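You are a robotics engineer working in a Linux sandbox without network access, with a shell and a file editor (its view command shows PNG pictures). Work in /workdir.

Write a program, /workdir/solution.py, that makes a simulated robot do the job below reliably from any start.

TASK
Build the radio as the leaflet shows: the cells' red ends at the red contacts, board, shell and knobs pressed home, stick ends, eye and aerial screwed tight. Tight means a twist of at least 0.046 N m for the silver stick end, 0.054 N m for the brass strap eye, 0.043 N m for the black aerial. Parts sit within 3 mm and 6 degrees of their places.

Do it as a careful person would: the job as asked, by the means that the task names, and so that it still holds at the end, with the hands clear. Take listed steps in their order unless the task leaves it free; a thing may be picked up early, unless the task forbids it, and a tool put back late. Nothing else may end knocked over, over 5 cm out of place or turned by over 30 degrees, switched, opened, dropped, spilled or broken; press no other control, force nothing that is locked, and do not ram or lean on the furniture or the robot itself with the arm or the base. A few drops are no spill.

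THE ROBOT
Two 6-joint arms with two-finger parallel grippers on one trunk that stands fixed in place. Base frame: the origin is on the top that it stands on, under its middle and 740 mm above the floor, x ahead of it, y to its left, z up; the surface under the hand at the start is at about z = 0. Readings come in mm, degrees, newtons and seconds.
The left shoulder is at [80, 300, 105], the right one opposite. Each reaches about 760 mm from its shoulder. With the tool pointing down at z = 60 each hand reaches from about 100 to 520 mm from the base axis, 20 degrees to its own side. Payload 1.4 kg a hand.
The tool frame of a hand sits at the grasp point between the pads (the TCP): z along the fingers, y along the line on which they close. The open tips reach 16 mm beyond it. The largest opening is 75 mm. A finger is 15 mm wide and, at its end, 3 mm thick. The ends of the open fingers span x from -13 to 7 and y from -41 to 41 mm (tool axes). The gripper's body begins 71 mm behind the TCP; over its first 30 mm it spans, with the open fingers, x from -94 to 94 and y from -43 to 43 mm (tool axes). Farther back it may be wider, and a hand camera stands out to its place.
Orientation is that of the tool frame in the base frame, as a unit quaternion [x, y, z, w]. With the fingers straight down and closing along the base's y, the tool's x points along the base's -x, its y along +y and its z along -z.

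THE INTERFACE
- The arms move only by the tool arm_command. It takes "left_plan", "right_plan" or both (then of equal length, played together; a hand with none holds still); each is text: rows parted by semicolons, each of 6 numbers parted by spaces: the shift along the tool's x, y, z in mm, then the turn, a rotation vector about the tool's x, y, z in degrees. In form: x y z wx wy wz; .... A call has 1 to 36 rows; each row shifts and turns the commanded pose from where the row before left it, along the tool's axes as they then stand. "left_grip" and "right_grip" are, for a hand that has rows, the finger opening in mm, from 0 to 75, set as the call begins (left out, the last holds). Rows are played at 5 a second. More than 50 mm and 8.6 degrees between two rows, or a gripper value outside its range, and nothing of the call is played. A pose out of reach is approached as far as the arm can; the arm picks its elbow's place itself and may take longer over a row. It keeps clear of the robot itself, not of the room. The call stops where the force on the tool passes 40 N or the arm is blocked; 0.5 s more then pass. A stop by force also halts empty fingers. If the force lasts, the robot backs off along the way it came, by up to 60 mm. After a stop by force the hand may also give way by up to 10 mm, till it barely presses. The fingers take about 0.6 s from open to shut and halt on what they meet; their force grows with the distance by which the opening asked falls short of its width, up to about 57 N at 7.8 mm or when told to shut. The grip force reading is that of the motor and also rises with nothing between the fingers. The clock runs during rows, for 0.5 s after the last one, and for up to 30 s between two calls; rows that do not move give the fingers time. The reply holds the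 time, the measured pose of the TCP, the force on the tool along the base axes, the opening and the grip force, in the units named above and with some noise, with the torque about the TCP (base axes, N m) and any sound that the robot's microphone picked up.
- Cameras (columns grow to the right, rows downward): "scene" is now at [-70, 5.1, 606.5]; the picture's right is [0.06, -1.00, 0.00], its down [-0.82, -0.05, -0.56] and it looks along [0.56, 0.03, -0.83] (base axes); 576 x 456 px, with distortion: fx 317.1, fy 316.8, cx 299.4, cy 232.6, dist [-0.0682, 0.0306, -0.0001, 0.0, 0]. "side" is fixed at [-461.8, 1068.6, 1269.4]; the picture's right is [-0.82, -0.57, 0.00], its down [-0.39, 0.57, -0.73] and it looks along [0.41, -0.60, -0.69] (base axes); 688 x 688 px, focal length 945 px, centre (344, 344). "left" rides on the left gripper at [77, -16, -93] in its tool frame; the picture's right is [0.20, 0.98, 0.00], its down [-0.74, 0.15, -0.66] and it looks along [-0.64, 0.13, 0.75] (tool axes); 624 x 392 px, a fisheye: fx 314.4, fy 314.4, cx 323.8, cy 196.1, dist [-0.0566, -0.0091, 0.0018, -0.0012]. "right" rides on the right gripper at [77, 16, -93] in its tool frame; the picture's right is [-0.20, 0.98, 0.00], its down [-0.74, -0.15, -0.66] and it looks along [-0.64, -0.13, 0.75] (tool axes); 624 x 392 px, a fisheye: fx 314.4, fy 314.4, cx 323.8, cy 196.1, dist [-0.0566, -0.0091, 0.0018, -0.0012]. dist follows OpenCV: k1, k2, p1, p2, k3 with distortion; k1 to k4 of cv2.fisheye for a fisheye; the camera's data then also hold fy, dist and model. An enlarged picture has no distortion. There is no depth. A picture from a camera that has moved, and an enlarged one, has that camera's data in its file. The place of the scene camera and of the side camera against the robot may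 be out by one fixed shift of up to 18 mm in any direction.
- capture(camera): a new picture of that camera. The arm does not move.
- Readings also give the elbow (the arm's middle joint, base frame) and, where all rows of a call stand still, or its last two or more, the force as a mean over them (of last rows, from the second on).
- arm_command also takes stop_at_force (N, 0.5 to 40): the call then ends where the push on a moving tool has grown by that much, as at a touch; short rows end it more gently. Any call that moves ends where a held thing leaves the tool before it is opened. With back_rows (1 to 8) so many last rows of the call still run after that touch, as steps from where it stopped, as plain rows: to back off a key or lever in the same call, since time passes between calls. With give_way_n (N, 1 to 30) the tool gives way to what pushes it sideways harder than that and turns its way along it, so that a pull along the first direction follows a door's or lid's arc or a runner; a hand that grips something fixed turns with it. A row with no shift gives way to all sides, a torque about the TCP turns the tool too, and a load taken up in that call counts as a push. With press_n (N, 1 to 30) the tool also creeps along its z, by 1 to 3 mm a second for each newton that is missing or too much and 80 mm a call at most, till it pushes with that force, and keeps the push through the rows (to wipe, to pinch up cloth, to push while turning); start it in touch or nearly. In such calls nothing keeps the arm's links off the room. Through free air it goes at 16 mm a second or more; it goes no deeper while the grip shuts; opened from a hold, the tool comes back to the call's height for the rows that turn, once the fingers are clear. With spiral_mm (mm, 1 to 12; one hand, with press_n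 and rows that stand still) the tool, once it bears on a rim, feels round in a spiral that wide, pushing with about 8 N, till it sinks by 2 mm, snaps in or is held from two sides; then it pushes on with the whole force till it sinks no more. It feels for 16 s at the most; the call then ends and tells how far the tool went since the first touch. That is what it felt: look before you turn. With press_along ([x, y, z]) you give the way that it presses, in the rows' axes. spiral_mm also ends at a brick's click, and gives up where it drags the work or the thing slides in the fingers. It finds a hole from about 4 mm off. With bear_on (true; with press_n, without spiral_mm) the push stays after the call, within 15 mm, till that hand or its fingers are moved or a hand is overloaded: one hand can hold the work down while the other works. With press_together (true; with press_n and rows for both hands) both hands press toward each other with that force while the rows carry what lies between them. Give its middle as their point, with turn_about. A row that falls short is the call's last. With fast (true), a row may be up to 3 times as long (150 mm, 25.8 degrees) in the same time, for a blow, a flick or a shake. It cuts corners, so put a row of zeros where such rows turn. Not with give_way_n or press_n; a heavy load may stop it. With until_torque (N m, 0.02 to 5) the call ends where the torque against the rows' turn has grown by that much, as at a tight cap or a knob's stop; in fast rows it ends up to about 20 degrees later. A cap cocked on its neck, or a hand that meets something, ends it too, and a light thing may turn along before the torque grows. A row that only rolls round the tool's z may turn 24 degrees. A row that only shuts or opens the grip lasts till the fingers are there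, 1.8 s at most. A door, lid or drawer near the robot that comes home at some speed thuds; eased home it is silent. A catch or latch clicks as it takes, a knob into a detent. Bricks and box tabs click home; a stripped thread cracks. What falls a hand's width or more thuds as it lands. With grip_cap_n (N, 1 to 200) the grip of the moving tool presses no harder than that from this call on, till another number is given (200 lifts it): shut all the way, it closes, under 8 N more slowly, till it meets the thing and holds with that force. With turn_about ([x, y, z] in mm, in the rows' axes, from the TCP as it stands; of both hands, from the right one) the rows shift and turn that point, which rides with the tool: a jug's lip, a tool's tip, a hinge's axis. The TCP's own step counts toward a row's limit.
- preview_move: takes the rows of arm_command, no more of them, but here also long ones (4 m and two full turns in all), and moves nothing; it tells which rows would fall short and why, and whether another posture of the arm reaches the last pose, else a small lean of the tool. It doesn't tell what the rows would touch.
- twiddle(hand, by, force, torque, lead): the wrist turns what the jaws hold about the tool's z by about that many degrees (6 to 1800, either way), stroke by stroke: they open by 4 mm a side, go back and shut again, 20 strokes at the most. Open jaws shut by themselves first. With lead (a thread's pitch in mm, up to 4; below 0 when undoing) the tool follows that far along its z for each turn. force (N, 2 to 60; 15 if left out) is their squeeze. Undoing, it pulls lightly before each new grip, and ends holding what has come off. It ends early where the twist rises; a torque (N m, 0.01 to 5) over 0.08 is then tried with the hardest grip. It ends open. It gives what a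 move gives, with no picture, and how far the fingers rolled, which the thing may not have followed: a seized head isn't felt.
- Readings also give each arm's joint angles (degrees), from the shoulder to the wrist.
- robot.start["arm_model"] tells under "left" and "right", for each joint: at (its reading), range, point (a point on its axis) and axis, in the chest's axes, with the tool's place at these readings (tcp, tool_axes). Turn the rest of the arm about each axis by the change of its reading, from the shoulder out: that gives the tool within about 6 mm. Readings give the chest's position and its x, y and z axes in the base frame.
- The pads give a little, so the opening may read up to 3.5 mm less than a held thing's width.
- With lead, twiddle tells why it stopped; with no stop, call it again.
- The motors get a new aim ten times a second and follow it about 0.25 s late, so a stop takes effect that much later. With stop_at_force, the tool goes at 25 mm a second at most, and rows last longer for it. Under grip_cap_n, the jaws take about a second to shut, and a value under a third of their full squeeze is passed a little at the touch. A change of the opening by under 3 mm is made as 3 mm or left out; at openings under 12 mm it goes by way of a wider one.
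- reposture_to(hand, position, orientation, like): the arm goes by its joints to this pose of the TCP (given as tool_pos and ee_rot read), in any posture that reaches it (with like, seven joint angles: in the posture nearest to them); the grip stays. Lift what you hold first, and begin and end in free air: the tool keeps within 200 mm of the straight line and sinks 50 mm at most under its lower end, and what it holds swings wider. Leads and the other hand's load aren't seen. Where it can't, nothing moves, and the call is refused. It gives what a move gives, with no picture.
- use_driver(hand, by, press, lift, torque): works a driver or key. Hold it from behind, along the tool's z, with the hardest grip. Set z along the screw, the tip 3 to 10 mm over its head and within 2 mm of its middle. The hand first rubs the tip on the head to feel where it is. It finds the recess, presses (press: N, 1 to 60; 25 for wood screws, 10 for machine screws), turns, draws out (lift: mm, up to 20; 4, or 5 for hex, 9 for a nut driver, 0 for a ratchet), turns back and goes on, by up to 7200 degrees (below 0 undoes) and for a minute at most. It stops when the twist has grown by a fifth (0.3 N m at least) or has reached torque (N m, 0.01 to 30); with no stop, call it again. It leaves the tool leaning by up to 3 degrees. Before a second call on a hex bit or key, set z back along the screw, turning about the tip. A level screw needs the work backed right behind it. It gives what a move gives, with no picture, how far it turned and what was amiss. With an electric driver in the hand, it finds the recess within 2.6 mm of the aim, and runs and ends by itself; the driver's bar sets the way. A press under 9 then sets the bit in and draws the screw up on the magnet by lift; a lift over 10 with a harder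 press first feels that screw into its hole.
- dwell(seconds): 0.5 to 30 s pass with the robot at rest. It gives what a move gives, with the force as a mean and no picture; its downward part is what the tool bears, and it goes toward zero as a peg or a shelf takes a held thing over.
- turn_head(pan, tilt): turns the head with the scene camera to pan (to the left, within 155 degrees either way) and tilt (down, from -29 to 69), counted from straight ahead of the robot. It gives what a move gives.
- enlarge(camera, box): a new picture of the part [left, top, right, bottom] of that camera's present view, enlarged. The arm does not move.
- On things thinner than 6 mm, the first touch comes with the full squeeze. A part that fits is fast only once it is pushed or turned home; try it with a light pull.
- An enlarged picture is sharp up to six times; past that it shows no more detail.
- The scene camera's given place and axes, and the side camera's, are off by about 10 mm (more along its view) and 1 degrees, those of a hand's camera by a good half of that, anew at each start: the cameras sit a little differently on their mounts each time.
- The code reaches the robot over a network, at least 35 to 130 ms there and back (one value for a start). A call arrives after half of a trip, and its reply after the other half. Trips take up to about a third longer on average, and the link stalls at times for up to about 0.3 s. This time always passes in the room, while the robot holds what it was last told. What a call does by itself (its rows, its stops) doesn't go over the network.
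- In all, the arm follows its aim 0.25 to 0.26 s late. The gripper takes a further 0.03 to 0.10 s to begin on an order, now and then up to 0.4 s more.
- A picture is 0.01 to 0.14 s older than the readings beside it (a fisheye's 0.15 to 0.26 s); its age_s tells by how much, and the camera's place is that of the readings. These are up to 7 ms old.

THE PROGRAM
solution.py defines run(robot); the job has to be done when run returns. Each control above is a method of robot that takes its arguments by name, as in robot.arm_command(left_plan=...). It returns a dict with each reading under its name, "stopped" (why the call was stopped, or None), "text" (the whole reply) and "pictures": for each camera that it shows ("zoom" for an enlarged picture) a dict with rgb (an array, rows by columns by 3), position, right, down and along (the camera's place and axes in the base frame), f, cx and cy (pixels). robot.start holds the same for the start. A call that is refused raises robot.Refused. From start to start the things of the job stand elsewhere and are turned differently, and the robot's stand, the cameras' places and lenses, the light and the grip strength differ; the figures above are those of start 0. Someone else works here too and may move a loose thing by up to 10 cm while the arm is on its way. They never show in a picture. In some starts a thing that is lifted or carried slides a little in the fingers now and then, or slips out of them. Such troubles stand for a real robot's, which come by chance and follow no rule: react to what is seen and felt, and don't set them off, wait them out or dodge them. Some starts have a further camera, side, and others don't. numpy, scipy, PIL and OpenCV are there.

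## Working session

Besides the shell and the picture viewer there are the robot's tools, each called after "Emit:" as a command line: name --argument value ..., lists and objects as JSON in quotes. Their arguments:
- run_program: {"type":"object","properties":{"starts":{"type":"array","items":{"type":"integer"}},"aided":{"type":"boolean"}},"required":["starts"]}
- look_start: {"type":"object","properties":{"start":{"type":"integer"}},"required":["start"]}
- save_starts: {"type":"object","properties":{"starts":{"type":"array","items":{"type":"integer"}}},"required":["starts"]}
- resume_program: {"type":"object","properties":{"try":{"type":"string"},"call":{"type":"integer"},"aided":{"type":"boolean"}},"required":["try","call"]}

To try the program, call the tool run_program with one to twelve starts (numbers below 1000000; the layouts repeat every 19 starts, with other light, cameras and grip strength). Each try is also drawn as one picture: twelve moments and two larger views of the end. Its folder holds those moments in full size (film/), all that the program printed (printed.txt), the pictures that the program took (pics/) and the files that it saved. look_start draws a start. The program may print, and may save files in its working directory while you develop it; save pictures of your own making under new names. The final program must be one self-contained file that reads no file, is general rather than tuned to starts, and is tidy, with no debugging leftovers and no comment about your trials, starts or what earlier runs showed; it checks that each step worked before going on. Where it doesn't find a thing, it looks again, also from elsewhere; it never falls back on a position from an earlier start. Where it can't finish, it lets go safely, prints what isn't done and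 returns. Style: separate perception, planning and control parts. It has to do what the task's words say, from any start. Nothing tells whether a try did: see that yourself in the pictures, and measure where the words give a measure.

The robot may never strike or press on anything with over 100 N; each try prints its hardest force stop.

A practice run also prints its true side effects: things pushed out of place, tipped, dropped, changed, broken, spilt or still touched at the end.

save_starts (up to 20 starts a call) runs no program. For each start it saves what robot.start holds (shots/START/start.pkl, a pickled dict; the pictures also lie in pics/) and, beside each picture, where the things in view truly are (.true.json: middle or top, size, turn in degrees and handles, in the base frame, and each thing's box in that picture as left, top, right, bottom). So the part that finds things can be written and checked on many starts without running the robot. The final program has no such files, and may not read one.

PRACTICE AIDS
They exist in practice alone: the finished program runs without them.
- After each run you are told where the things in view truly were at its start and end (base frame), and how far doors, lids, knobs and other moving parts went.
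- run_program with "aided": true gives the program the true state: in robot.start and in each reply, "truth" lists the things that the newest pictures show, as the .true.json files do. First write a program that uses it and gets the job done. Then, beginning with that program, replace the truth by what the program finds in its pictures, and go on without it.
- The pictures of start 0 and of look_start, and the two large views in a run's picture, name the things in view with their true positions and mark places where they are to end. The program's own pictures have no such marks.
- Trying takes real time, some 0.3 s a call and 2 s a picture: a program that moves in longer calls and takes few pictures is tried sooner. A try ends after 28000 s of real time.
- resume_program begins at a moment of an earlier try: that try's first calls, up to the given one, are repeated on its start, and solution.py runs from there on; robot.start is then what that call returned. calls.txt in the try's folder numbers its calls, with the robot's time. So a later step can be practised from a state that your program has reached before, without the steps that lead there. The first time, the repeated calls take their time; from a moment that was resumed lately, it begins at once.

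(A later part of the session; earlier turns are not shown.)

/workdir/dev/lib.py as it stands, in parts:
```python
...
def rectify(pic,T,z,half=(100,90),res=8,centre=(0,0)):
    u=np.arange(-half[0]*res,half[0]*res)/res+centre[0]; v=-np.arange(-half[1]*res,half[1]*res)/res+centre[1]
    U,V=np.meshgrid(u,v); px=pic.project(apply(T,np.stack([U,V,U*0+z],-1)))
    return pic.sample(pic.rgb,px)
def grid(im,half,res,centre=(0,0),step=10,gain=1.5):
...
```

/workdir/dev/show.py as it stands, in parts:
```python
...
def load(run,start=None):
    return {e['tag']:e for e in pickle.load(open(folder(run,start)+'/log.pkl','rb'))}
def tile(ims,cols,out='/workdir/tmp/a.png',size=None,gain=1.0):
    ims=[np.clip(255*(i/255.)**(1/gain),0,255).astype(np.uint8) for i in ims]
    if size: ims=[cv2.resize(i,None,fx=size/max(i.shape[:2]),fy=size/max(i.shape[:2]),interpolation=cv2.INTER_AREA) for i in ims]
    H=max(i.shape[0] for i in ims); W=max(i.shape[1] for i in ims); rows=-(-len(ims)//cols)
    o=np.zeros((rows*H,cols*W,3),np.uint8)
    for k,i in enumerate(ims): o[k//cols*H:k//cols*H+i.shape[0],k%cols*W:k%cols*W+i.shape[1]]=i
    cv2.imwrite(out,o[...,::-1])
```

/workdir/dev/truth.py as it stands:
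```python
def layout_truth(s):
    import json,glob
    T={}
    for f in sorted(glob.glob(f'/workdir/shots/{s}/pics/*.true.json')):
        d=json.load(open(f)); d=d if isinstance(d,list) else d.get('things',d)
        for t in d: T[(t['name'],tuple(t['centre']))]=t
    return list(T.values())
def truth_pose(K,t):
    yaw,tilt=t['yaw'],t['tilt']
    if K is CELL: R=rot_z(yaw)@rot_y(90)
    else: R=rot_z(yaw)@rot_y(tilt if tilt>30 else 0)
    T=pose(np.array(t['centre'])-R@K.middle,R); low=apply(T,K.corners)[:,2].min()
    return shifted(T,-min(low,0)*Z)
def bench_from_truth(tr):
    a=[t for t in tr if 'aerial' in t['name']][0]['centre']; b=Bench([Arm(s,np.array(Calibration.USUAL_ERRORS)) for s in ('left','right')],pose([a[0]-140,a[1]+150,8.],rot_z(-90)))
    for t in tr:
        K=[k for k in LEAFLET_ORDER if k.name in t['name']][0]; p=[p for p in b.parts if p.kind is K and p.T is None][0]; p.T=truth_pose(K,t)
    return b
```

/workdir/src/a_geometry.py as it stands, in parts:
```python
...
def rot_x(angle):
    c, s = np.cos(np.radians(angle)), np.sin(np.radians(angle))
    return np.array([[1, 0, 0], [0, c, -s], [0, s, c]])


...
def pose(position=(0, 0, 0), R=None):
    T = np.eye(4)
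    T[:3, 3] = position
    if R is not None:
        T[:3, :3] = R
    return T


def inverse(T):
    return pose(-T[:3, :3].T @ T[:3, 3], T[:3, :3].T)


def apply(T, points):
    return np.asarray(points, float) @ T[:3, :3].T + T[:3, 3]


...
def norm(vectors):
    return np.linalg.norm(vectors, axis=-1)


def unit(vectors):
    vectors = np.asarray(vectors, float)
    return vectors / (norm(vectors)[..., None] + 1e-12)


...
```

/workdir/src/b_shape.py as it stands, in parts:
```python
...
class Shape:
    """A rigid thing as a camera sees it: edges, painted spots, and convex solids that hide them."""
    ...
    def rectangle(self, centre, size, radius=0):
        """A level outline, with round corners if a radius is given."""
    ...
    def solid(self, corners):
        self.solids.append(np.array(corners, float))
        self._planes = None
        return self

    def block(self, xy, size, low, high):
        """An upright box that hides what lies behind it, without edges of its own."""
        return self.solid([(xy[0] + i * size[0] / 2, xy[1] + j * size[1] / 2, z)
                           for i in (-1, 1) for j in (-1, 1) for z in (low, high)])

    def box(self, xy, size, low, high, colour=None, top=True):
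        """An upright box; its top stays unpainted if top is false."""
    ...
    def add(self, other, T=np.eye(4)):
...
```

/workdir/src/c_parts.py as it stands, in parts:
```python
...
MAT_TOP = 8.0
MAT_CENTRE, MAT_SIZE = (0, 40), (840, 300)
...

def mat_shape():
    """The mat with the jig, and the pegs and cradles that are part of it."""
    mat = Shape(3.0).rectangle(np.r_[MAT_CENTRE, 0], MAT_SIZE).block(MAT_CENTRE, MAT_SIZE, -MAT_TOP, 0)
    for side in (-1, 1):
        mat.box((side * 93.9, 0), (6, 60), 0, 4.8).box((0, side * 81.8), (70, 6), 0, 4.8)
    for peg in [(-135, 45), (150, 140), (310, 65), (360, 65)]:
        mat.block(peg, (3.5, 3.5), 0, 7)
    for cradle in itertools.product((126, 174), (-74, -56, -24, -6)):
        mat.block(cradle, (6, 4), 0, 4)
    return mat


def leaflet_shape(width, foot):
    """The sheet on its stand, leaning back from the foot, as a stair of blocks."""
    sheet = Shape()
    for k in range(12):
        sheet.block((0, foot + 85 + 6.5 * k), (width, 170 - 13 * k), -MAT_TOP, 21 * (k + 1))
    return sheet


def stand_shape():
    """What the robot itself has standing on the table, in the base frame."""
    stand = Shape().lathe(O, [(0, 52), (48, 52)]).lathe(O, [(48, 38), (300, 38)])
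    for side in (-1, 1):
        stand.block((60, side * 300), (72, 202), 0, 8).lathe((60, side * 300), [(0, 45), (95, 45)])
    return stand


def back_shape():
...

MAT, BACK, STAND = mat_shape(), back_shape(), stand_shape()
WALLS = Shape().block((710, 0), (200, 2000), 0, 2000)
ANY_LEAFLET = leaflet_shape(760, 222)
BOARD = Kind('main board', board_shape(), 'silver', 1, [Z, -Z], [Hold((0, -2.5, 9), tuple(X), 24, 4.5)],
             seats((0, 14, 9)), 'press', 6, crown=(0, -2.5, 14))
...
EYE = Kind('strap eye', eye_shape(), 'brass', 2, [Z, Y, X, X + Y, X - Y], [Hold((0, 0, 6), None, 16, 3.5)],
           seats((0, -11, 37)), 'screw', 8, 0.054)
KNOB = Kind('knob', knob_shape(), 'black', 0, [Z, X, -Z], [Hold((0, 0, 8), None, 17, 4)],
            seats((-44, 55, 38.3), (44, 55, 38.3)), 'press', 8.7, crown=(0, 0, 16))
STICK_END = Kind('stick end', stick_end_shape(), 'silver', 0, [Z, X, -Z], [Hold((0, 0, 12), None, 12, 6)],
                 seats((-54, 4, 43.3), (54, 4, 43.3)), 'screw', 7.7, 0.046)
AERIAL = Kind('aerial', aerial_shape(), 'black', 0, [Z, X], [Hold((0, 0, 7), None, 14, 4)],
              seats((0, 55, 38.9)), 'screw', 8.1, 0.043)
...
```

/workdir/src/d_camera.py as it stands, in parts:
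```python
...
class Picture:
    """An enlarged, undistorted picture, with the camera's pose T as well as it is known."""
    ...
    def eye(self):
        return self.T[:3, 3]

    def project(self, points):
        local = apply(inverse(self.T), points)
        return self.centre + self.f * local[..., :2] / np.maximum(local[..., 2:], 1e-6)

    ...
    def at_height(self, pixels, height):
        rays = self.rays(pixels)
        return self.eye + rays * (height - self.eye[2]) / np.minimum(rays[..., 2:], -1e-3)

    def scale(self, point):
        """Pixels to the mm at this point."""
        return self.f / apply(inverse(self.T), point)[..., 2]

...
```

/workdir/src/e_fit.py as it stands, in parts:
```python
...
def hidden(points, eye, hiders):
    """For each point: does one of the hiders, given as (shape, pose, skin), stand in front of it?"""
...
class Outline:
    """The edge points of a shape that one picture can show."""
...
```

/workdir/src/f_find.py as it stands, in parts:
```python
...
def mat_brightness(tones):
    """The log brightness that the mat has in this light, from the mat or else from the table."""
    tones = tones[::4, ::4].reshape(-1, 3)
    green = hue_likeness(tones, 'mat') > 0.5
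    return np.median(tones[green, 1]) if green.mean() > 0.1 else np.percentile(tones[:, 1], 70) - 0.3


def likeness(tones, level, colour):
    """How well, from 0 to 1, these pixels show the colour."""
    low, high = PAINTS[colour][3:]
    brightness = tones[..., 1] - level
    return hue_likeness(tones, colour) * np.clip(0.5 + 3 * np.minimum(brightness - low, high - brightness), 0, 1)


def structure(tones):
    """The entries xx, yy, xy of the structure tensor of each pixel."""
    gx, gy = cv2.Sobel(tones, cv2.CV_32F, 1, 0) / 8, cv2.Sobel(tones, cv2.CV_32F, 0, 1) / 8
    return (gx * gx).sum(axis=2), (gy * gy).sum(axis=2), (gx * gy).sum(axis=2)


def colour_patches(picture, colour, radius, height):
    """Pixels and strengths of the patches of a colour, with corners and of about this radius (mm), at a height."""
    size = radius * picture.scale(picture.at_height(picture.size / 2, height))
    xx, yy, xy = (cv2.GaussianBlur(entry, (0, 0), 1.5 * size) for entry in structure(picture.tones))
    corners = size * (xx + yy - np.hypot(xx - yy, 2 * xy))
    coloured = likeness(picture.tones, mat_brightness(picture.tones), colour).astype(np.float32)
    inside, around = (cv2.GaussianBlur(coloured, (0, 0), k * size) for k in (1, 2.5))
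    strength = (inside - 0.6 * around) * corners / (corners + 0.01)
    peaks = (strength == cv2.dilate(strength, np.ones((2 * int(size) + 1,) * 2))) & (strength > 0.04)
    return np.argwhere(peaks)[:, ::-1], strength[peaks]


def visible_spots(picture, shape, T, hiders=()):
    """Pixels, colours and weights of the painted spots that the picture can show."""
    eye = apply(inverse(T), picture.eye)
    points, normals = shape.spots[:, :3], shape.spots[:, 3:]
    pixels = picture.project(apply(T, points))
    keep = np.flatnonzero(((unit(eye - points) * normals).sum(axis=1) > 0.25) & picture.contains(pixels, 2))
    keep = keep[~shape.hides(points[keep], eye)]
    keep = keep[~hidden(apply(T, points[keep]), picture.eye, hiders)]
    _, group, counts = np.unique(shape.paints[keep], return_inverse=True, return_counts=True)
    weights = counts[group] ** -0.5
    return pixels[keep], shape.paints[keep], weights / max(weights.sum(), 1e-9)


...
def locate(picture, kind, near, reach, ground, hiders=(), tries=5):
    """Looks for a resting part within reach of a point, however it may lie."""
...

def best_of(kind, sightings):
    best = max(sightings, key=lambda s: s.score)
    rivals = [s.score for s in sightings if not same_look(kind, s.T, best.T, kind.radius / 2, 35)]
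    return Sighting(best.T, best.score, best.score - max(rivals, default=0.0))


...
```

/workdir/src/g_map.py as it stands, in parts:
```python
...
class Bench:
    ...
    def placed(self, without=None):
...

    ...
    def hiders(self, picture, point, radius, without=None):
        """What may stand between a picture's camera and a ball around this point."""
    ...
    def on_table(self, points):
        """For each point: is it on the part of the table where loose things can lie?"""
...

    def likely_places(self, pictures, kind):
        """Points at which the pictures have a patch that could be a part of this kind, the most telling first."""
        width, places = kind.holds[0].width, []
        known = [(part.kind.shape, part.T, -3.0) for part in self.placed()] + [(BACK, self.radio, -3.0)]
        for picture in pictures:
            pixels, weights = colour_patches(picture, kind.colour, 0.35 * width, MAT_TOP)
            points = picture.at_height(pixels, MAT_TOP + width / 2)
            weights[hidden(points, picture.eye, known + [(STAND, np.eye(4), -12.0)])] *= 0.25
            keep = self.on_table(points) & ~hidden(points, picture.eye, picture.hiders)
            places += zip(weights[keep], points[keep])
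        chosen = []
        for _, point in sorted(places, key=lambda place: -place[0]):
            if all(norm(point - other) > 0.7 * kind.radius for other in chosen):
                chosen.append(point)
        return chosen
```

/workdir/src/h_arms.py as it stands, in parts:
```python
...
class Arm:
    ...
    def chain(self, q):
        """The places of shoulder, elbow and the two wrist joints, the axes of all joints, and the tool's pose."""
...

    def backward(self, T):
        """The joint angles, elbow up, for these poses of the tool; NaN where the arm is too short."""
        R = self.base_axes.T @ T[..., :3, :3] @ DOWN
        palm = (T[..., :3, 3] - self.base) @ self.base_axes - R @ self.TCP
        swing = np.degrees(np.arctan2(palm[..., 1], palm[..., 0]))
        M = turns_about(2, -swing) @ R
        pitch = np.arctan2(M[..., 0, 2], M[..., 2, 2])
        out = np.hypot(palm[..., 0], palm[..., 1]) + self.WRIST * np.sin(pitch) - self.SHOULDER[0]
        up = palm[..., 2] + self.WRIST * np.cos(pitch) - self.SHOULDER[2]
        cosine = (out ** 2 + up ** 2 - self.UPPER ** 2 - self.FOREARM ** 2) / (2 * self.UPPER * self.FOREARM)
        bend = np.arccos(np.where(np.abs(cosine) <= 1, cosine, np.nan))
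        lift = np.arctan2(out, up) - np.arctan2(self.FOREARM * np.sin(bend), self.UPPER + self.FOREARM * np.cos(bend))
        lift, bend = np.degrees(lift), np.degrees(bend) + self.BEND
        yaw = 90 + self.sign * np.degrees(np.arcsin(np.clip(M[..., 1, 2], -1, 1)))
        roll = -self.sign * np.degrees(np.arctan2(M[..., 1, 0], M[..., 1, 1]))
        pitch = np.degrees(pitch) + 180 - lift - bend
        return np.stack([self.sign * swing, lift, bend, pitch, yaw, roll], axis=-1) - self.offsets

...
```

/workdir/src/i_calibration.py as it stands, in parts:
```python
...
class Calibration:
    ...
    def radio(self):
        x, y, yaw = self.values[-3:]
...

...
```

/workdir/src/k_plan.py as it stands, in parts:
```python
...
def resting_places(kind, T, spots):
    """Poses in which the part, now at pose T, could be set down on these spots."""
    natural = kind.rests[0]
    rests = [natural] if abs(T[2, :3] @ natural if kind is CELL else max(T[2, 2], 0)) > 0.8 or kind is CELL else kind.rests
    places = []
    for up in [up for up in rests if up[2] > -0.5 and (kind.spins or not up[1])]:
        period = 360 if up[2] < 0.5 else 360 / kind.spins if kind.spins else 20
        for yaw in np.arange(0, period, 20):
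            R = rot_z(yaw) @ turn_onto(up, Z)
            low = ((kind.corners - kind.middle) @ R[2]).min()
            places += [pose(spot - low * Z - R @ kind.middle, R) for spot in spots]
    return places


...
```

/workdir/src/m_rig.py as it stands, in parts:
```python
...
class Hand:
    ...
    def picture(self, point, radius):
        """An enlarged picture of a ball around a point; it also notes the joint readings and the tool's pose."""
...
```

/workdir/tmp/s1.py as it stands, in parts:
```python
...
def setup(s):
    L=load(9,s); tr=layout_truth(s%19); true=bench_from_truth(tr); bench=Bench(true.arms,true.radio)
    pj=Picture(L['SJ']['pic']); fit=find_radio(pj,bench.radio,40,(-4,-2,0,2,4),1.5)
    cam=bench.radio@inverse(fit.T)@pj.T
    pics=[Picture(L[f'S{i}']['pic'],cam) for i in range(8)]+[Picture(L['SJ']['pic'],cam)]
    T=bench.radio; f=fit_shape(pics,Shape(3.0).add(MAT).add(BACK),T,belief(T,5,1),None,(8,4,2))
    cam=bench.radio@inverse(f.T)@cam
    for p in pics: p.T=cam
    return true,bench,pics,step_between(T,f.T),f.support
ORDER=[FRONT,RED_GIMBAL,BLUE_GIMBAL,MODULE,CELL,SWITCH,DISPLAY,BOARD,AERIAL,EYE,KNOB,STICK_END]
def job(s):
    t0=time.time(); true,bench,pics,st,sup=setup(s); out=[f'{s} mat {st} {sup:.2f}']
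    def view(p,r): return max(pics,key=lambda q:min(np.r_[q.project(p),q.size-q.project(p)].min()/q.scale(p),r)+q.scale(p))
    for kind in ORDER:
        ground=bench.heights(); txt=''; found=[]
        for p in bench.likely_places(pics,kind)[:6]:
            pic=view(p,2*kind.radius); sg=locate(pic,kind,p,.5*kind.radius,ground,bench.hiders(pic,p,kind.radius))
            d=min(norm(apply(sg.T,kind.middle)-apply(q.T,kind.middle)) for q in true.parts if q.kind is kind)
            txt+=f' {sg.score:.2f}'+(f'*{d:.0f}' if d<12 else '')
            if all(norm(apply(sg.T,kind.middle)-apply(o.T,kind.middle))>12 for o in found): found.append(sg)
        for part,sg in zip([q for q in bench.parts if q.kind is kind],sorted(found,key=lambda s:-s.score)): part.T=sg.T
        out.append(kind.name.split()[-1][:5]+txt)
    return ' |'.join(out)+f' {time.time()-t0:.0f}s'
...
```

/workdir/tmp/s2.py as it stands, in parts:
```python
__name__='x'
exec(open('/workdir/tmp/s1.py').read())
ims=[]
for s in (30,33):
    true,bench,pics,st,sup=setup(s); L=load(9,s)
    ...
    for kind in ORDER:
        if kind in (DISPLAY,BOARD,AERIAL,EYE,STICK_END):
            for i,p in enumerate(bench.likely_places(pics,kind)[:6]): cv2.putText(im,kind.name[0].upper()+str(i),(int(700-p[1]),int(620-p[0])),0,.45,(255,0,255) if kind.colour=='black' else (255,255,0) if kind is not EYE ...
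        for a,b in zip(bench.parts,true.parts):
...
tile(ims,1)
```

View /workdir/tmp/a.png

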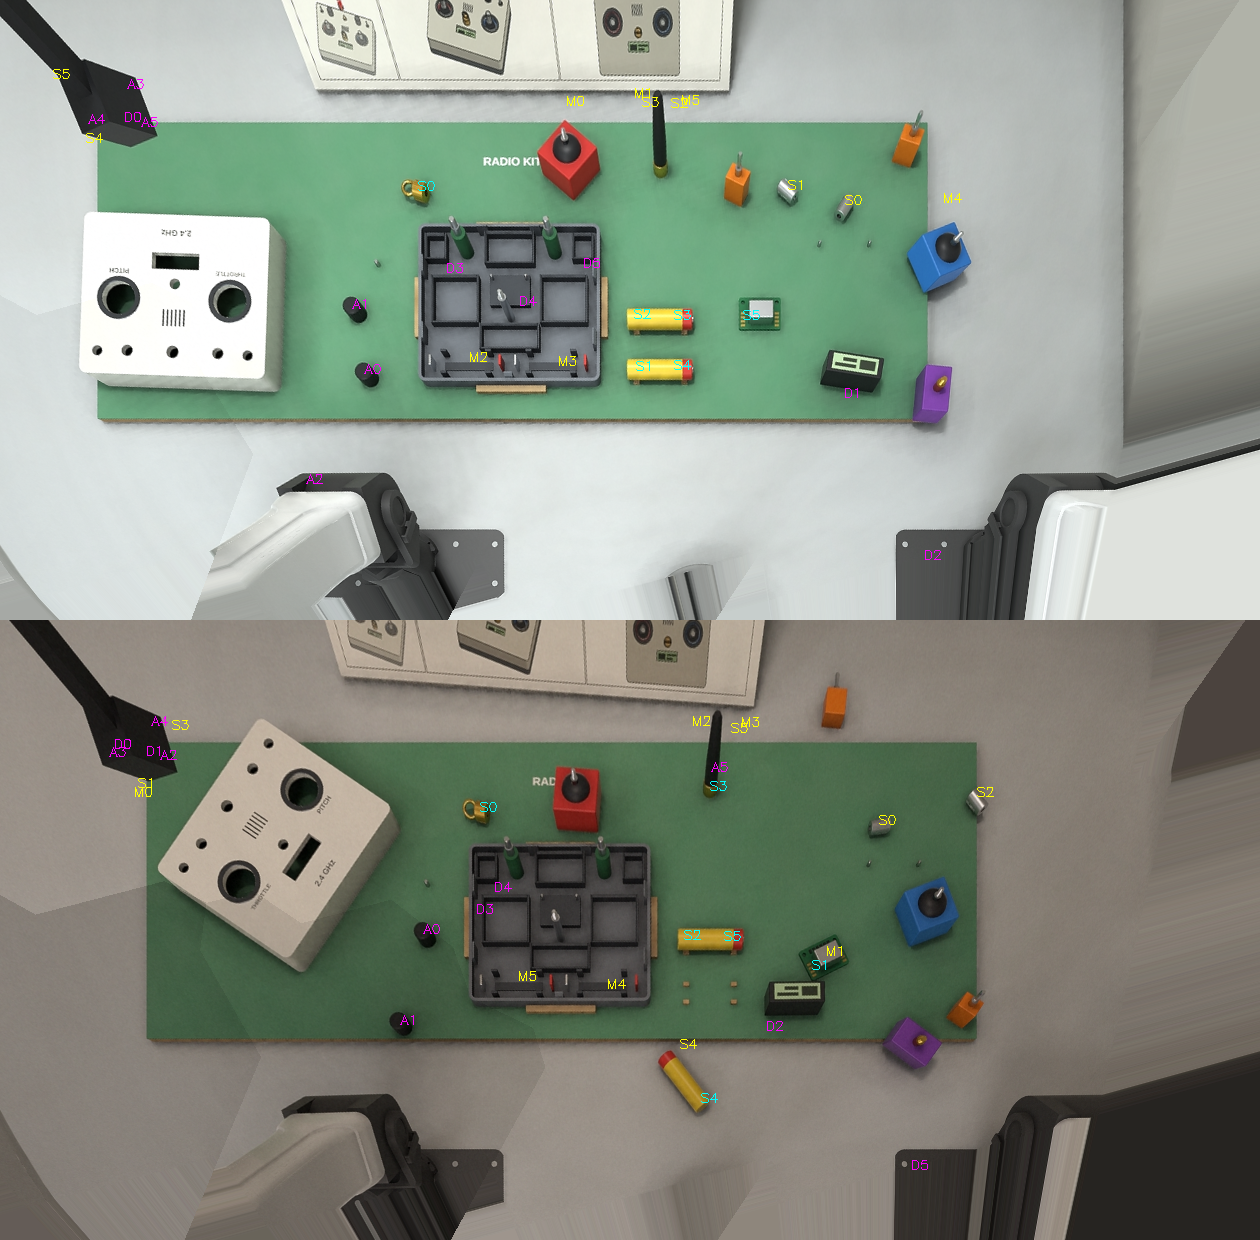

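```bash
cd /workdir; export PYTHONPATH=$PYTHONPATH:/workdir/dev OMP_NUM_THREADS=1 OPENBLAS_NUM_THREADS=1; python - <<'E'
import re
s=open('/workdir/src/f_find.py').read()
a=s.index('def colour_patches'); b=s.index('def visible_spots(')
s=s[:a]+'''def colour_patches(picture, kind):
    """Pixels and strengths of the patches that stand out from their background in the colours of this kind."""
    size = 9  # pixels that the part's radius takes in the coarse picture
    zoom = min(1.0, size / min(kind.radius, 30) / picture.scale(picture.at_height(picture.size / 2, MAT_TOP)))
    coarse = cv2.resize(picture.rgb, None, fx=zoom, fy=zoom, interpolation=cv2.INTER_AREA)
    tones, background = (np.log(rgb + np.float32(12)) for rgb in (coarse, cv2.medianBlur(coarse, 4 * size + 1)))
    contrast, level = np.minimum(norm(tones - background) / 0.5, 1), mat_brightness(picture.tones)
    strength = np.mean([cv2.GaussianBlur(contrast * likeness(tones, level, colour), (0, 0), 0.5 * size) ** 0.5
                        for colour in set(kind.shape.paints)], axis=0)
    peaks = (strength == cv2.dilate(strength, np.ones((size, size)))) & (strength > 0.15)
    return (np.argwhere(peaks)[:, ::-1] + 0.5) / zoom, strength[peaks]


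'''+s[b:]
s=s.replace('''def best_of(''','''def share_in_view(picture, shape, T, hiders):
    return len(Outline(picture, shape, T, hiders).points) / max(len(Outline(picture, shape, T).points), 1)


def best_of(''')
open('/workdir/src/f_find.py','w').write(s)
s=open('/workdir/src/g_map.py').read()
s=s.replace('''        width, places = kind.holds[0].width, []
''','''        places = []
''').replace("colour_patches(picture, kind.colour, 0.35 * width, MAT_TOP)","colour_patches(picture, kind)").replace("MAT_TOP + width / 2)","MAT_TOP + 12)").replace("known + [(STAND, np.eye(4), -12.0)])] *= 0.25","known)] *= 0.4").replace("~hidden(points, picture.eye, picture.hiders)","~hidden(points, picture.eye, picture.hiders + [(STAND, np.eye(4), -3.0)])")
open('/workdir/src/g_map.py','w').write(s)
s=open('/workdir/src/h_arms.py').read()
s=s.replace('''    def backward(''','''    def shape(self, q):
        """A rough hull of the arm in this posture."""
        joints, _, T = self.chain(q)
        ball = np.array(list(itertools.product((-1, 0, 1), repeat=3)), float)
        ends = [joint + 48 * unit(ball) for joint in joints]
        ends.append(apply(T, ball * (110, 50, 65) + (0, 0, -45)))
        hull = Shape()
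        for link in itertools.pairwise(ends):
            hull.solid(np.vstack(link))
        return hull

    def backward(''')
open('/workdir/src/h_arms.py','w').write(s)
s=open('/workdir/tmp/s1.py').read()
s=s.replace("    for p in pics: p.T=cam\n","    for p in pics: p.T=cam; p.hiders=[(a.shape(np.array([0,-35,95,45,90,0.])),np.eye(4),0.) for a in bench.arms]\n")
s=s.replace("sg=locate(pic,kind,p,.5*kind.radius,ground,bench.hiders(pic,p,kind.radius))","hd=bench.hiders(pic,p,kind.radius); sg=locate(pic,kind,p,.5*kind.radius,ground,hd); sg.score*=min(1,share_in_view(pic,kind.shape,sg.T,hd)/.8)")
s=s.replace("[:6]:","[:5]:")
open('/workdir/tmp/s1.py','w').write(s)
E
python tmp/s1.py
```

```text
22 mat [-0.01  0.02  0.03  0.04 -0.04 -0.04] 0.74 |shell 0.73*0 0.73*0 0.18 0.70*0 0.08 |gimba 0.73*1 0.19 0.20 0.42*11 0.17 |gimba 0.74*1 0.20 0.17 0.22 0.22 |modul 0.78*0 |cell 0.87*0 0.85*0 0.12 0.28 |switc 0.70*0 0.70*0 0.55*0 |displ 0.76*0 0.42 0.36 0.42 0.47 |board 0.13 0.26 0.19 0.22 0.18 |aeria 0.42 0.40 0.37 0.76*1 0.36 |eye 0.62*1 0.37 0.19 0.22 0.40 |knob 0.76*0 0.74*0 0.55 0.42 0.40 |end 0.52 0.31 0.36 0.24 0.40 36s
30 mat [-0.14  0.34 -0.42  0.03  0.02 -0.04] 0.74 |shell 0.81*1 0.78*1 0.25 0.09 0.22 |gimba 0.72*2 0.21 0.18 0.20 0.23 |gimba 0.77*1 0.21 0.20 0.21 0.23 |modul 0.62*2 |cell 0.84*0 0.80*0 0.76*0 0.15 0.15 |switc 0.76*0 0.76*0 |displ 0.81*0 0.37 0.32 0.42 0.50 |board 0.19 0.27 0.23 0.35 0.25 |aeria 0.26 0.22 0.41 0.70*1 0.36 |eye 0.74*0 0.33 0.72 0.48 0.38 |knob 0.70*0 0.70*1 0.37 0.31 0.43 |end 0.49 0.41 0.39 0.53 0.55 32s
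36 mat [ 0.07 -0.2   0.35 -0.05 -0.1  -0.05] 0.72 |shell 0.75*0 0.79*1 0.26 0.34 0.10 |gimba 0.65*1 0.19 0.23 0.20 0.16 |gimba 0.68*0 0.23 0.20 0.16 0.17 |modul 0.82*1 |cell 0.73*0 0.89*0 0.16 0.26 |switc 0.63*0 0.61*0 |displ 0.85*0 0.34 0.51 0.45 0.18 |board 0.16 0.31 0.23 0.22 0.61*0 |aeria 0.38 0.72*1 0.29 0.54 0.22 |eye 0.58*1 0.32 0.84 0.16 0.20 |knob 0.72*0 0.69*0 0.43 0.27 0.22 |end 0.40 0.40 0.59*0 0.49 0.50 36s
25 mat [ 0.01  0.08 -0.02  0.01 -0.09 -0.03] 0.75 |shell 0.12 0.22 0.77*1 0.78*1 0.86*0 |gimba 0.69*1 0.27 0.25 0.17 0.31 |gimba 0.74*1 0.27 0.25 0.17 0.31 |modul 0.80*1 |cell 0.84*0 0.22 |switc 0.70*1 0.65*1 |displ 0.89*0 0.89*0 0.28 0.32 0.49 |board 0.13 0.13 0.18 0.56*0 0.13 |aeria 0.33 0.69*1 0.28 0.32 0.45 |eye 0.47*1 0.23 0.68 0.17 0.11 |knob 0.62*0 0.76*0 0.29 0.24 0.28 |end 0.39 0.45 0.25 0.38 0.40 34s
45 mat [-0.05  0.27 -0.35  0.07  0.04  0.02] 0.74 |shell 0.82*0 0.21 0.82*0 0.80*0 0.11 |gimba 0.73*2 0.26 0.23 0.19 0.22 |gimba 0.71*1 0.26 0.19 0.71*1 0.23 |modul 0.82*1 |cell 0.82*0 0.84*0 0.72*1 0.20 |switc 0.76*1 0.70*0 |displ 0.87*0 0.35 0.55 0.35 0.14 |board 0.14 0.25 0.20 0.15 0.25 |aeria 0.36 0.46 0.76*1 0.38 0.51 |eye 0.63*0 0.31 0.64 0.41 0.34 |knob 0.76*1 0.75*0 0.56 0.56 0.32 |end 0.43 0.57 0.43 0.48 0.43 42s
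31 mat [ 0.07 -0.07  0.16 -0.08 -0.1  -0.02] 0.72 |shell 0.09 0.21 0.71*0 0.17 0.74*0 |gimba 0.72*2 0.30 0.22 0.30 0.13 |gimba 0.73*2 0.30 0.22 0.30 0.13 |modul 0.69*1 |cell 0.88*0 0.81*0 0.81*0 0.27 |switc 0.85*0 0.55 |displ 0.87*0 0.51 0.55 0.44 0.37 |board 0.13 0.15 0.10 0.20 0.29 |aeria 0.38 0.73*1 0.26 0.29 0.43 |eye 0.61*2 0.29 0.58 0.59 0.46 |knob 0.71*0 0.74*0 0.40 0.50 0.33 |end 0.37 0.47 0.34 0.44 0.41 39s
33 mat [ 0.09 -0.12  0.17 -0.05 -0.09 -0.05] 0.73 |shell 0.71*0 0.76*0 0.07 0.20 0.14 |gimba 0.62*1 0.63*1 0.24 0.21 0.31 |gimba 0.76*1 0.24 0.21 0.23 0.32 |modul 0.48 |cell 0.91*0 0.89*1 0.17 0.27 |switc 0.64*0 0.50 0.16 |displ 0.75*0 0.38 0.34 0.60 0.55 |board 0.27 0.30 0.20 0.22 0.20 |aeria 0.26 0.38 0.76*1 0.41 0.55 |eye 0.70*1 0.38 0.15 0.46 0.30 |knob 0.75*0 0.69*0 0.48 0.28 0.39 |end 0.47 0.27 0.55 0.63 0.52 34s
24 mat [-0.04  0.31 -0.42  0.1   0.01 -0.  ] 0.70 |shell 0.19 0.10 0.14 0.76*0 0.74*0 |gimba 0.64*2 0.21 0.23 0.29 0.18 |gimba 0.52*1 0.21 0.23 0.29 0.23 |modul 0.75*2 |cell 0.86*0 0.17 |switc 0.75*1 0.60*0 |displ 0.77*0 0.34 0.53 0.57 0.16 |board 0.32 0.28 0.16 0.28 0.24 |aeria 0.76*1 0.34 0.25 0.44 0.30 |eye 0.68*0 0.27 0.75 0.15 0.18 |knob 0.76*0 0.76*0 0.55 0.36 0.46 |end 0.47 0.64 0.46 0.41 0.48 34s
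```

```bash
cd /workdir; export PYTHONPATH=$PYTHONPATH:/workdir/dev OMP_NUM_THREADS=1 OPENBLAS_NUM_THREADS=1; sed -i 's/for s in (30,33)/for s in (25,33)/; s/(DISPLAY,BOARD,AERIAL,EYE,STICK_END)/(BOARD,AERIAL,STICK_END,CELL)/; s/kind is not EYE/kind is not BOARD/; s/\[:6\]/[:8]/' tmp/s2.py; python tmp/s2.py
```

```text
(no output)
```

View /workdir/tmp/a.png

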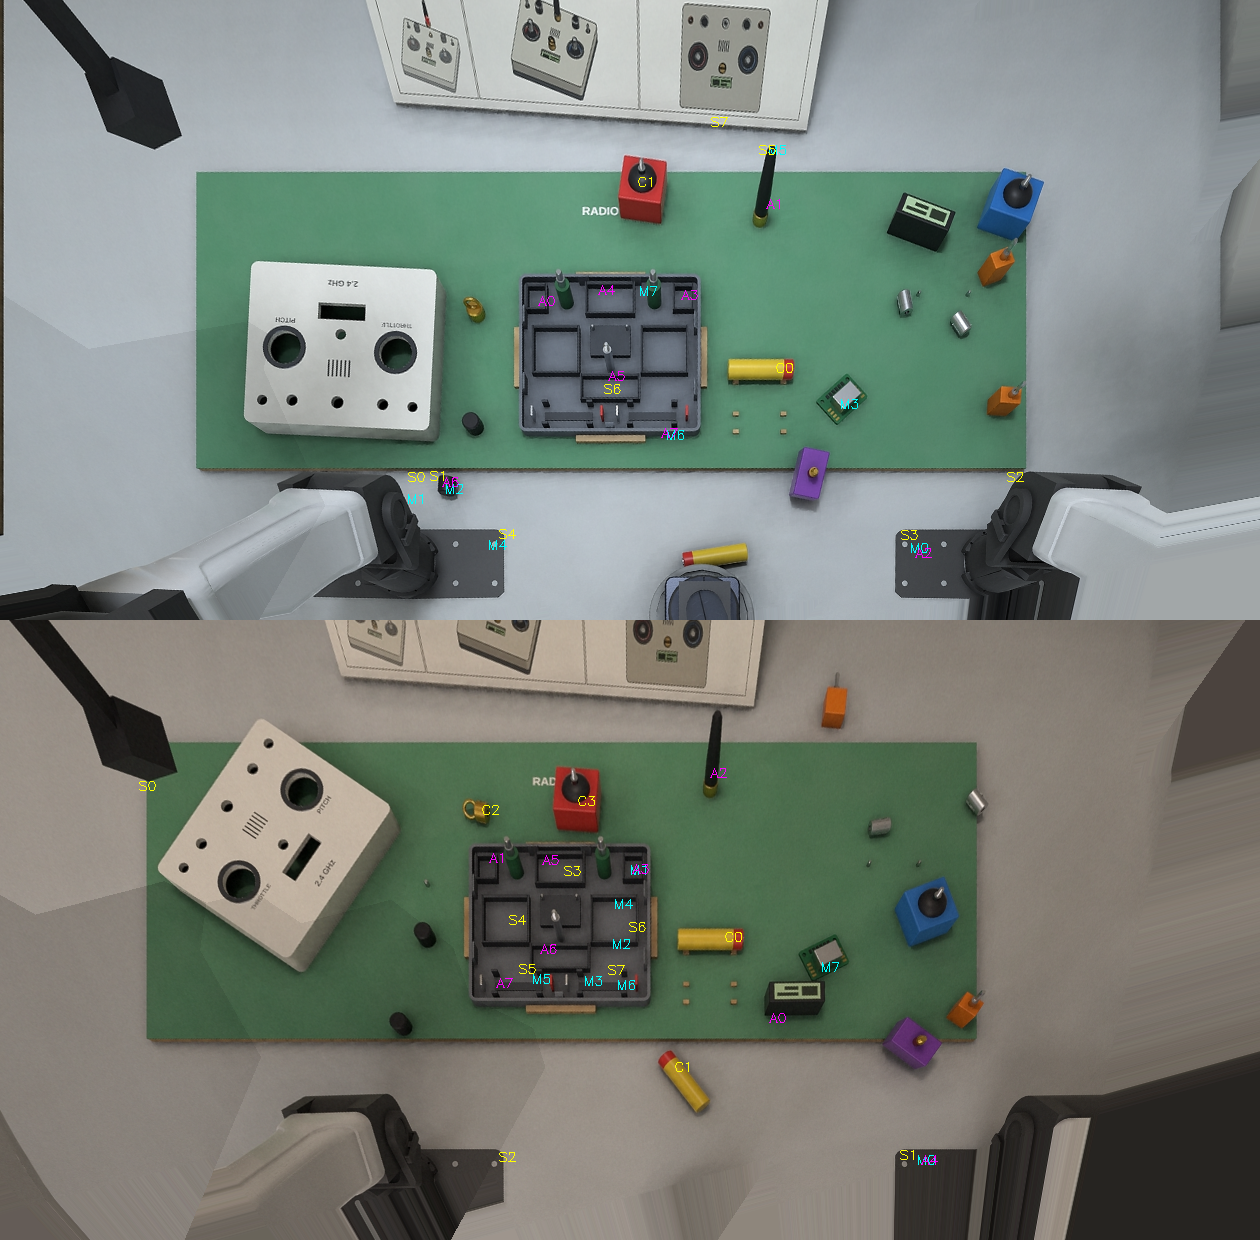

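```bash
cd /workdir; export PYTHONPATH=$PYTHONPATH:/workdir/dev OMP_NUM_THREADS=1 OPENBLAS_NUM_THREADS=1; python - <<'E'
import re
s=open('/workdir/src/f_find.py').read()
a=s.index('def colour_patches'); b=s.index('def visible_spots(')
s=s[:a]+'''def silhouettes(picture, things, margin):
    """The pixels within a margin of the things, given as (shape, pose), that stand before the camera."""
    mask = np.zeros(picture.rgb.shape[:2], np.uint8)
    for shape, T in things:
        for corners in (apply(T, solid) for solid in shape.solids):
            if (apply(inverse(picture.T), corners)[:, 2] > 20).all():
                cv2.fillConvexPoly(mask, cv2.convexHull(picture.project(corners).astype(np.int32)), 1)
    return cv2.dilate(mask, np.ones((2 * int(margin) + 1,) * 2)) > 0


def colour_patches(picture, kind, known):
    """Pixels and strengths of the patches with corners that have the colours and the size of this kind.

    What the known things cover counts far less.
    """
    scale = picture.scale(picture.at_height(picture.size / 2, MAT_TOP))
    size = 0.35 * kind.holds[0].width * scale
    fresh = np.where(silhouettes(picture, known, 3 * scale), 0.05, 1).astype(np.float32)
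    xx, yy, xy = (cv2.GaussianBlur(fresh * entry / (1 + 20 * np.abs(entry)), (0, 0), size) for entry in structure(picture.tones))
    corners, level = size * (xx + yy - np.hypot(xx - yy, 2 * xy)), mat_brightness(picture.tones)
    coloured = np.mean([cv2.GaussianBlur(fresh * likeness(picture.tones, level, colour), (0, 0), size) ** 0.5
                        for colour in set(kind.shape.paints)], axis=0)
    strength = coloured * corners / (corners + 0.02)
    peaks = (strength == cv2.dilate(strength, np.ones((2 * int(size) + 1,) * 2))) & (strength > 0.01)
    return np.argwhere(peaks)[:, ::-1], strength[peaks]


'''+s[b:]
open('/workdir/src/f_find.py','w').write(s)
s=open('/workdir/src/g_map.py').read()
a=s.index('        places = []\n'); b=s.index('        chosen = []')
s=s[:a]+'''        known = [(part.kind.shape, part.T) for part in self.placed()] + [(BACK, self.radio), (JIG, self.radio), (STAND, np.eye(4))]
        places = []
        for picture in pictures:
            pixels, strengths = colour_patches(picture, kind, known + [hider[:2] for hider in picture.hiders])
            points = picture.at_height(pixels, MAT_TOP + 10)
            places += [place for place, fine in zip(zip(strengths, points), self.on_table(points)) if fine]
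'''+s[b:]
open('/workdir/src/g_map.py','w').write(s)
s=open('/workdir/src/c_parts.py').read()
a=s.index('def mat_shape'); b=s.index('def leaflet_shape')
s=s[:a]+'''def jig_shape():
    """What is fixed on the mat: the strips round the back shell, pegs, cradles, and the lettering."""
    jig = Shape(3.0).block((4, 150), (72, 12), -1, 0)
    for side in (-1, 1):
        jig.box((side * 93.9, 0), (6, 60), 0, 4.8).box((0, side * 81.8), (70, 6), 0, 4.8)
    for peg in [(-135, 45), (150, 140), (310, 65), (360, 65)]:
        jig.block(peg, (3.5, 3.5), 0, 7)
    for cradle in itertools.product((126, 174), (-74, -56, -24, -6)):
        jig.block(cradle, (6, 4), 0, 4)
    return jig


'''+s[b:]
s=s.replace("MAT, BACK, STAND = mat_shape(), back_shape(), stand_shape()\n","JIG, BACK, STAND = jig_shape(), back_shape(), stand_shape()\nMAT = Shape(3.0).rectangle(np.r_[MAT_CENTRE, 0], MAT_SIZE).block(MAT_CENTRE, MAT_SIZE, -MAT_TOP, 0).add(JIG)\n")
open('/workdir/src/c_parts.py','w').write(s)
s=open('/workdir/tmp/s1.py').read()
s=s.replace("DISPLAY,BOARD,AERIAL,EYE,KNOB,STICK_END]","DISPLAY,AERIAL,EYE,KNOB,BOARD,STICK_END]").replace("if d<12 else ''","if d<25 else ''")
open('/workdir/tmp/s1.py','w').write(s)
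E
python tmp/s1.py
```

```text
22 mat [-0.01  0.02  0.03  0.04 -0.04 -0.04] 0.74 |shell 0.73*0 0.73*0 0.18 0.11 0.11 |gimba 0.73*1 0.18 0.45 0.15 0.10 |gimba 0.74*1 0.18 0.15 0.10 0.31 |modul 0.78*0 |cell 0.85*0 0.87*0 0.12 0.81*0 0.85*0 |switc 0.70*0 0.55*0 0.55*0 0.10 0.20 |displ 0.76*0 0.36 0.21 0.00 0.20 |aeria 0.17 0.42 0.24 0.76*1 0.23 |eye 0.62*1 0.19 0.24 0.36 0.39 |knob 0.74*0 0.76*0 0.18 0.17 0.17 |board 0.44*1 0.44*1 0.26 0.19 0.08 |end 0.69*5 0.68*5 0.48 0.51*1 0.45 40s
30 mat [-0.14  0.34 -0.42  0.03  0.02 -0.04] 0.74 |shell 0.83*0 0.78*1 0.23 0.78*1 0.13 |gimba 0.72*2 0.20 0.21 0.07 0.47 |gimba 0.77*1 0.20 0.21 0.07 0.33 |modul 0.62*2 |cell 0.84*0 0.84*0 0.76*0 0.15 0.80*0 |switc 0.76*0 0.76*0 0.10 0.17 0.17 |displ 0.81*0 0.81*0 0.37 0.15 0.14 |aeria 0.36 0.13 0.08 0.70*1 0.26 |eye 0.74*0 0.18 0.19 0.69 0.32 |knob 0.70*1 0.70*0 0.23 0.19 0.15 |board 0.51*0 0.51*0 0.35 0.33 0.28 |end 0.44 0.52 0.66 0.49 0.57 48s
36 mat [ 0.07 -0.2   0.35 -0.05 -0.1  -0.05] 0.72 |shell 0.73*1 0.73*1 0.16 0.79*1 0.09 |gimba 0.65*1 0.20 0.13 0.11 0.16 |gimba 0.68*0 0.20 0.11 0.16 0.31 |modul 0.82*1 |cell 0.73*0 0.91*0 0.73*0 0.89*0 0.12 |switc 0.63*0 0.61*0 0.12 0.16 |displ 0.85*0 0.22 0.18 0.34 0.13 |aeria 0.16 0.20 0.72*1 0.24 0.14 |eye 0.58*1 0.17 0.19 0.30 0.90 |knob 0.72*0 0.68*0 0.17 0.16 0.17 |board 0.61*0 0.61*0 0.17 0.26 0.60*0 |end 0.66*1 0.55*1 0.48 0.24 0.50 41s
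25 mat [ 0.01  0.08 -0.02  0.01 -0.09 -0.03] 0.75 |shell 0.78*1 0.78*1 0.78*1 0.25 0.12 |gimba 0.69*1 0.25 0.27 0.14 0.43 |gimba 0.74*1 0.25 0.27 0.14 0.10 |modul 0.80*1 |cell 0.84*0 0.84*0 0.12 0.15 0.12 |switc 0.65*1 0.69*19 0.10 |displ 0.89*0 0.89*0 0.89*0 0.50 0.35 |aeria 0.29 0.18 0.71*1 0.24 0.15 |eye 0.47*1 0.16 0.10 0.44 0.35 |knob 0.76*0 0.76*0 0.66*0 0.21 0.15 |board 0.56*0 0.29 0.12 0.11 0.10 |end 0.52 0.62*2 0.56*1 0.62*2 0.29 45s
45 mat [-0.05  0.27 -0.35  0.07  0.04  0.02] 0.74 |shell 0.82*0 0.82*0 0.09 0.13 0.16 |gimba 0.73*2 0.18 0.28 0.09 0.42 |gimba 0.71*1 0.18 0.71*1 0.09 0.13 |modul 0.82*1 |cell 0.82*0 0.84*0 0.18 0.11 0.14 |switc 0.76*1 0.70*0 0.14 0.18 0.14 |displ 0.87*0 0.87*0 0.14 0.35 0.15 |aeria 0.36 0.23 0.17 0.32 0.27 |eye 0.63*0 0.46 0.27 0.17 0.34 |knob 0.79*1 0.76*1 0.36 0.25 0.33 |board 0.52*1 0.25 0.10 0.21 0.24 |end 0.37 0.62*0 0.63*0 0.63*0 0.62*0 38s
31 mat [ 0.07 -0.07  0.16 -0.08 -0.1  -0.02] 0.72 |shell 0.69*0 0.74*0 0.21 0.10 0.10 |gimba 0.72*2 0.22 0.40 0.13 0.10 |gimba 0.73*2 0.22 0.13 0.10 0.30 |modul 0.69*2 |cell 0.88*0 0.81*0 0.12 0.86*0 0.79*0 |switc 0.85*0 0.54 0.13 |displ 0.86*1 0.37 0.13 0.37 0.13 |aeria 0.16 0.37 0.10 0.72*1 0.73*1 |eye 0.61*2 0.20 0.15 0.64*1 0.43 |knob 0.71*0 0.74*0 0.12 0.43 0.18 |board 0.47*8 0.47*8 0.08 0.12 0.20 |end 0.52*0 0.31 0.38*7 0.25 0.50 41s
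33 mat [ 0.09 -0.12  0.17 -0.05 -0.09 -0.05] 0.73 |shell 0.76*0 0.76*0 0.14 0.13 0.17 |gimba 0.62*1 0.24 0.24 0.46 0.13 |gimba 0.77*1 0.24 0.24 0.12 0.11 |modul 0.48*13 0.48*13 |cell 0.89*1 0.91*0 0.17 0.88*1 0.91*0 |switc 0.64*0 0.50 0.12 0.16 0.13 |displ 0.75*0 0.75*0 0.17 0.34 0.20 |aeria 0.46 0.31 0.13 0.76*1 0.26 |eye 0.70*1 0.15 0.14 0.36 0.34 |knob 0.69*0 0.75*0 0.16 0.17 0.16 |board 0.54*1 0.13 0.26 0.11 0.11 |end 0.67*1 0.46 0.67*1 0.59*1 0.26 40s
24 mat [-0.04  0.31 -0.42  0.1   0.01 -0.  ] 0.70 |shell 0.74*0 0.76*0 0.18 0.13 0.26 |gimba 0.64*2 0.21 0.20 0.28 0.30 |gimba 0.54*1 0.21 0.20 0.28 0.09 |modul 0.75*2 |cell 0.86*0 0.12 0.78*1 0.86*0 0.78*1 |switc 0.75*1 0.60*0 0.60*0 0.09 |displ 0.77*0 0.77*0 0.34 0.17 0.17 |aeria 0.16 0.20 0.27 0.76*1 0.76*1 |eye 0.72*0 0.18 0.71*0 0.74 0.27 |knob 0.76*0 0.76*0 0.17 0.19 0.15 |board 0.54*0 0.25 0.11 0.07 0.32 |end 0.60*1 0.54 0.42 0.55*0 0.46 45s
```

```bash
cd /workdir; export PYTHONPATH=$PYTHONPATH:/workdir/dev OMP_NUM_THREADS=1 OPENBLAS_NUM_THREADS=1; sed -i 's/for s in (25,33)/for s in (30,31)/; s/(BOARD,AERIAL,STICK_END,CELL)/(AERIAL,STICK_END)/' tmp/s2.py; python tmp/s2.py
```

```text
(no output)
```

View /workdir/tmp/a.png

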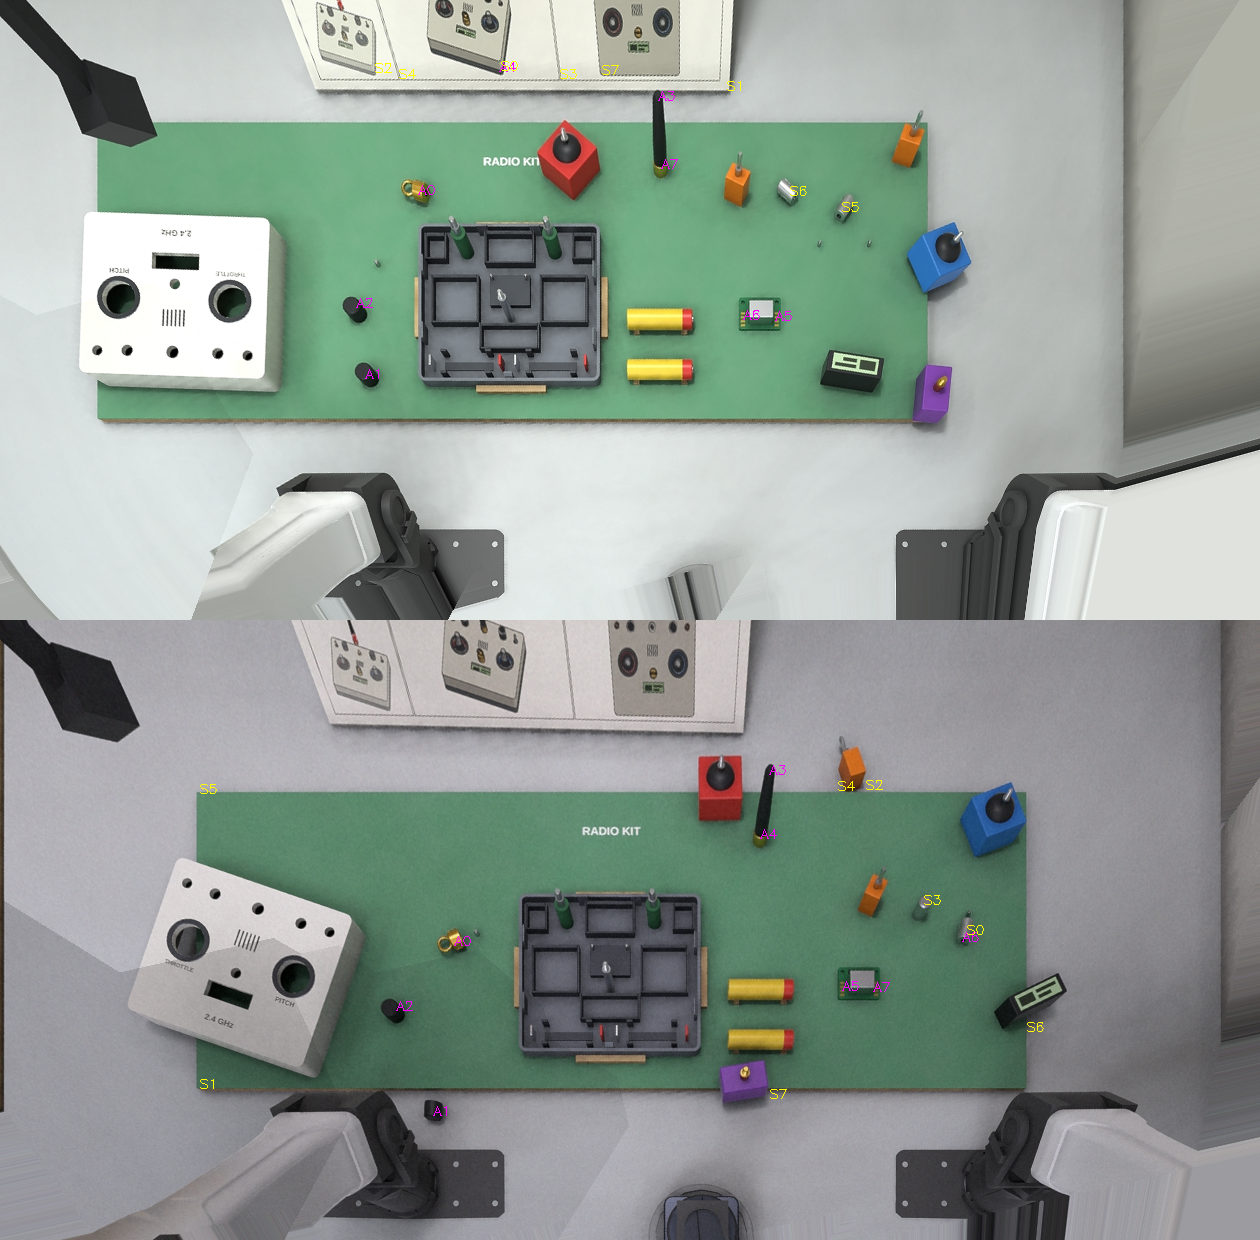

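```bash
cd /workdir; export PYTHONPATH=$PYTHONPATH:/workdir/dev OMP_NUM_THREADS=1 OPENBLAS_NUM_THREADS=1; cat > tmp/s3.py <<'E'
__name__='x'
exec(open('/workdir/tmp/s1.py').read())
ims=[]
for s in (30,31,25,36):
    true,bench,pics,st,sup=setup(s); L=load(9,s); d=L['scene']['pic']
    K=np.array([[d['f'],0,d['cx']],[0,d.get('fy',d['f']),d['cy']],[0,0,1]]); K2=K*[[2],[2],[1]]; K2[1,1]=K2[0,0]
    m=cv2.initUndistortRectifyMap(K,np.array(d['dist']),None,K2,(1152,912),cv2.CV_32FC1)
    wide=Picture(dict(rgb=cv2.remap(d['rgb'],*m,cv2.INTER_CUBIC),f=K2[0,0],cx=K2[0,2],cy=K2[1,2]),pics[0].T)
    pickle.dump(wide.__dict__,open(f'tmp/wide{s}.pkl','wb'))
    T=bench.radio@pose((0,243,-8),rot_x(58)); im=rectify(wide,T,0,(370,180),1,(0,140)); ims.append(grid(im,(370,180),1,(0,140),50,1))
tile(ims,2)
E
python tmp/s3.py
```

```text
(no output)
```

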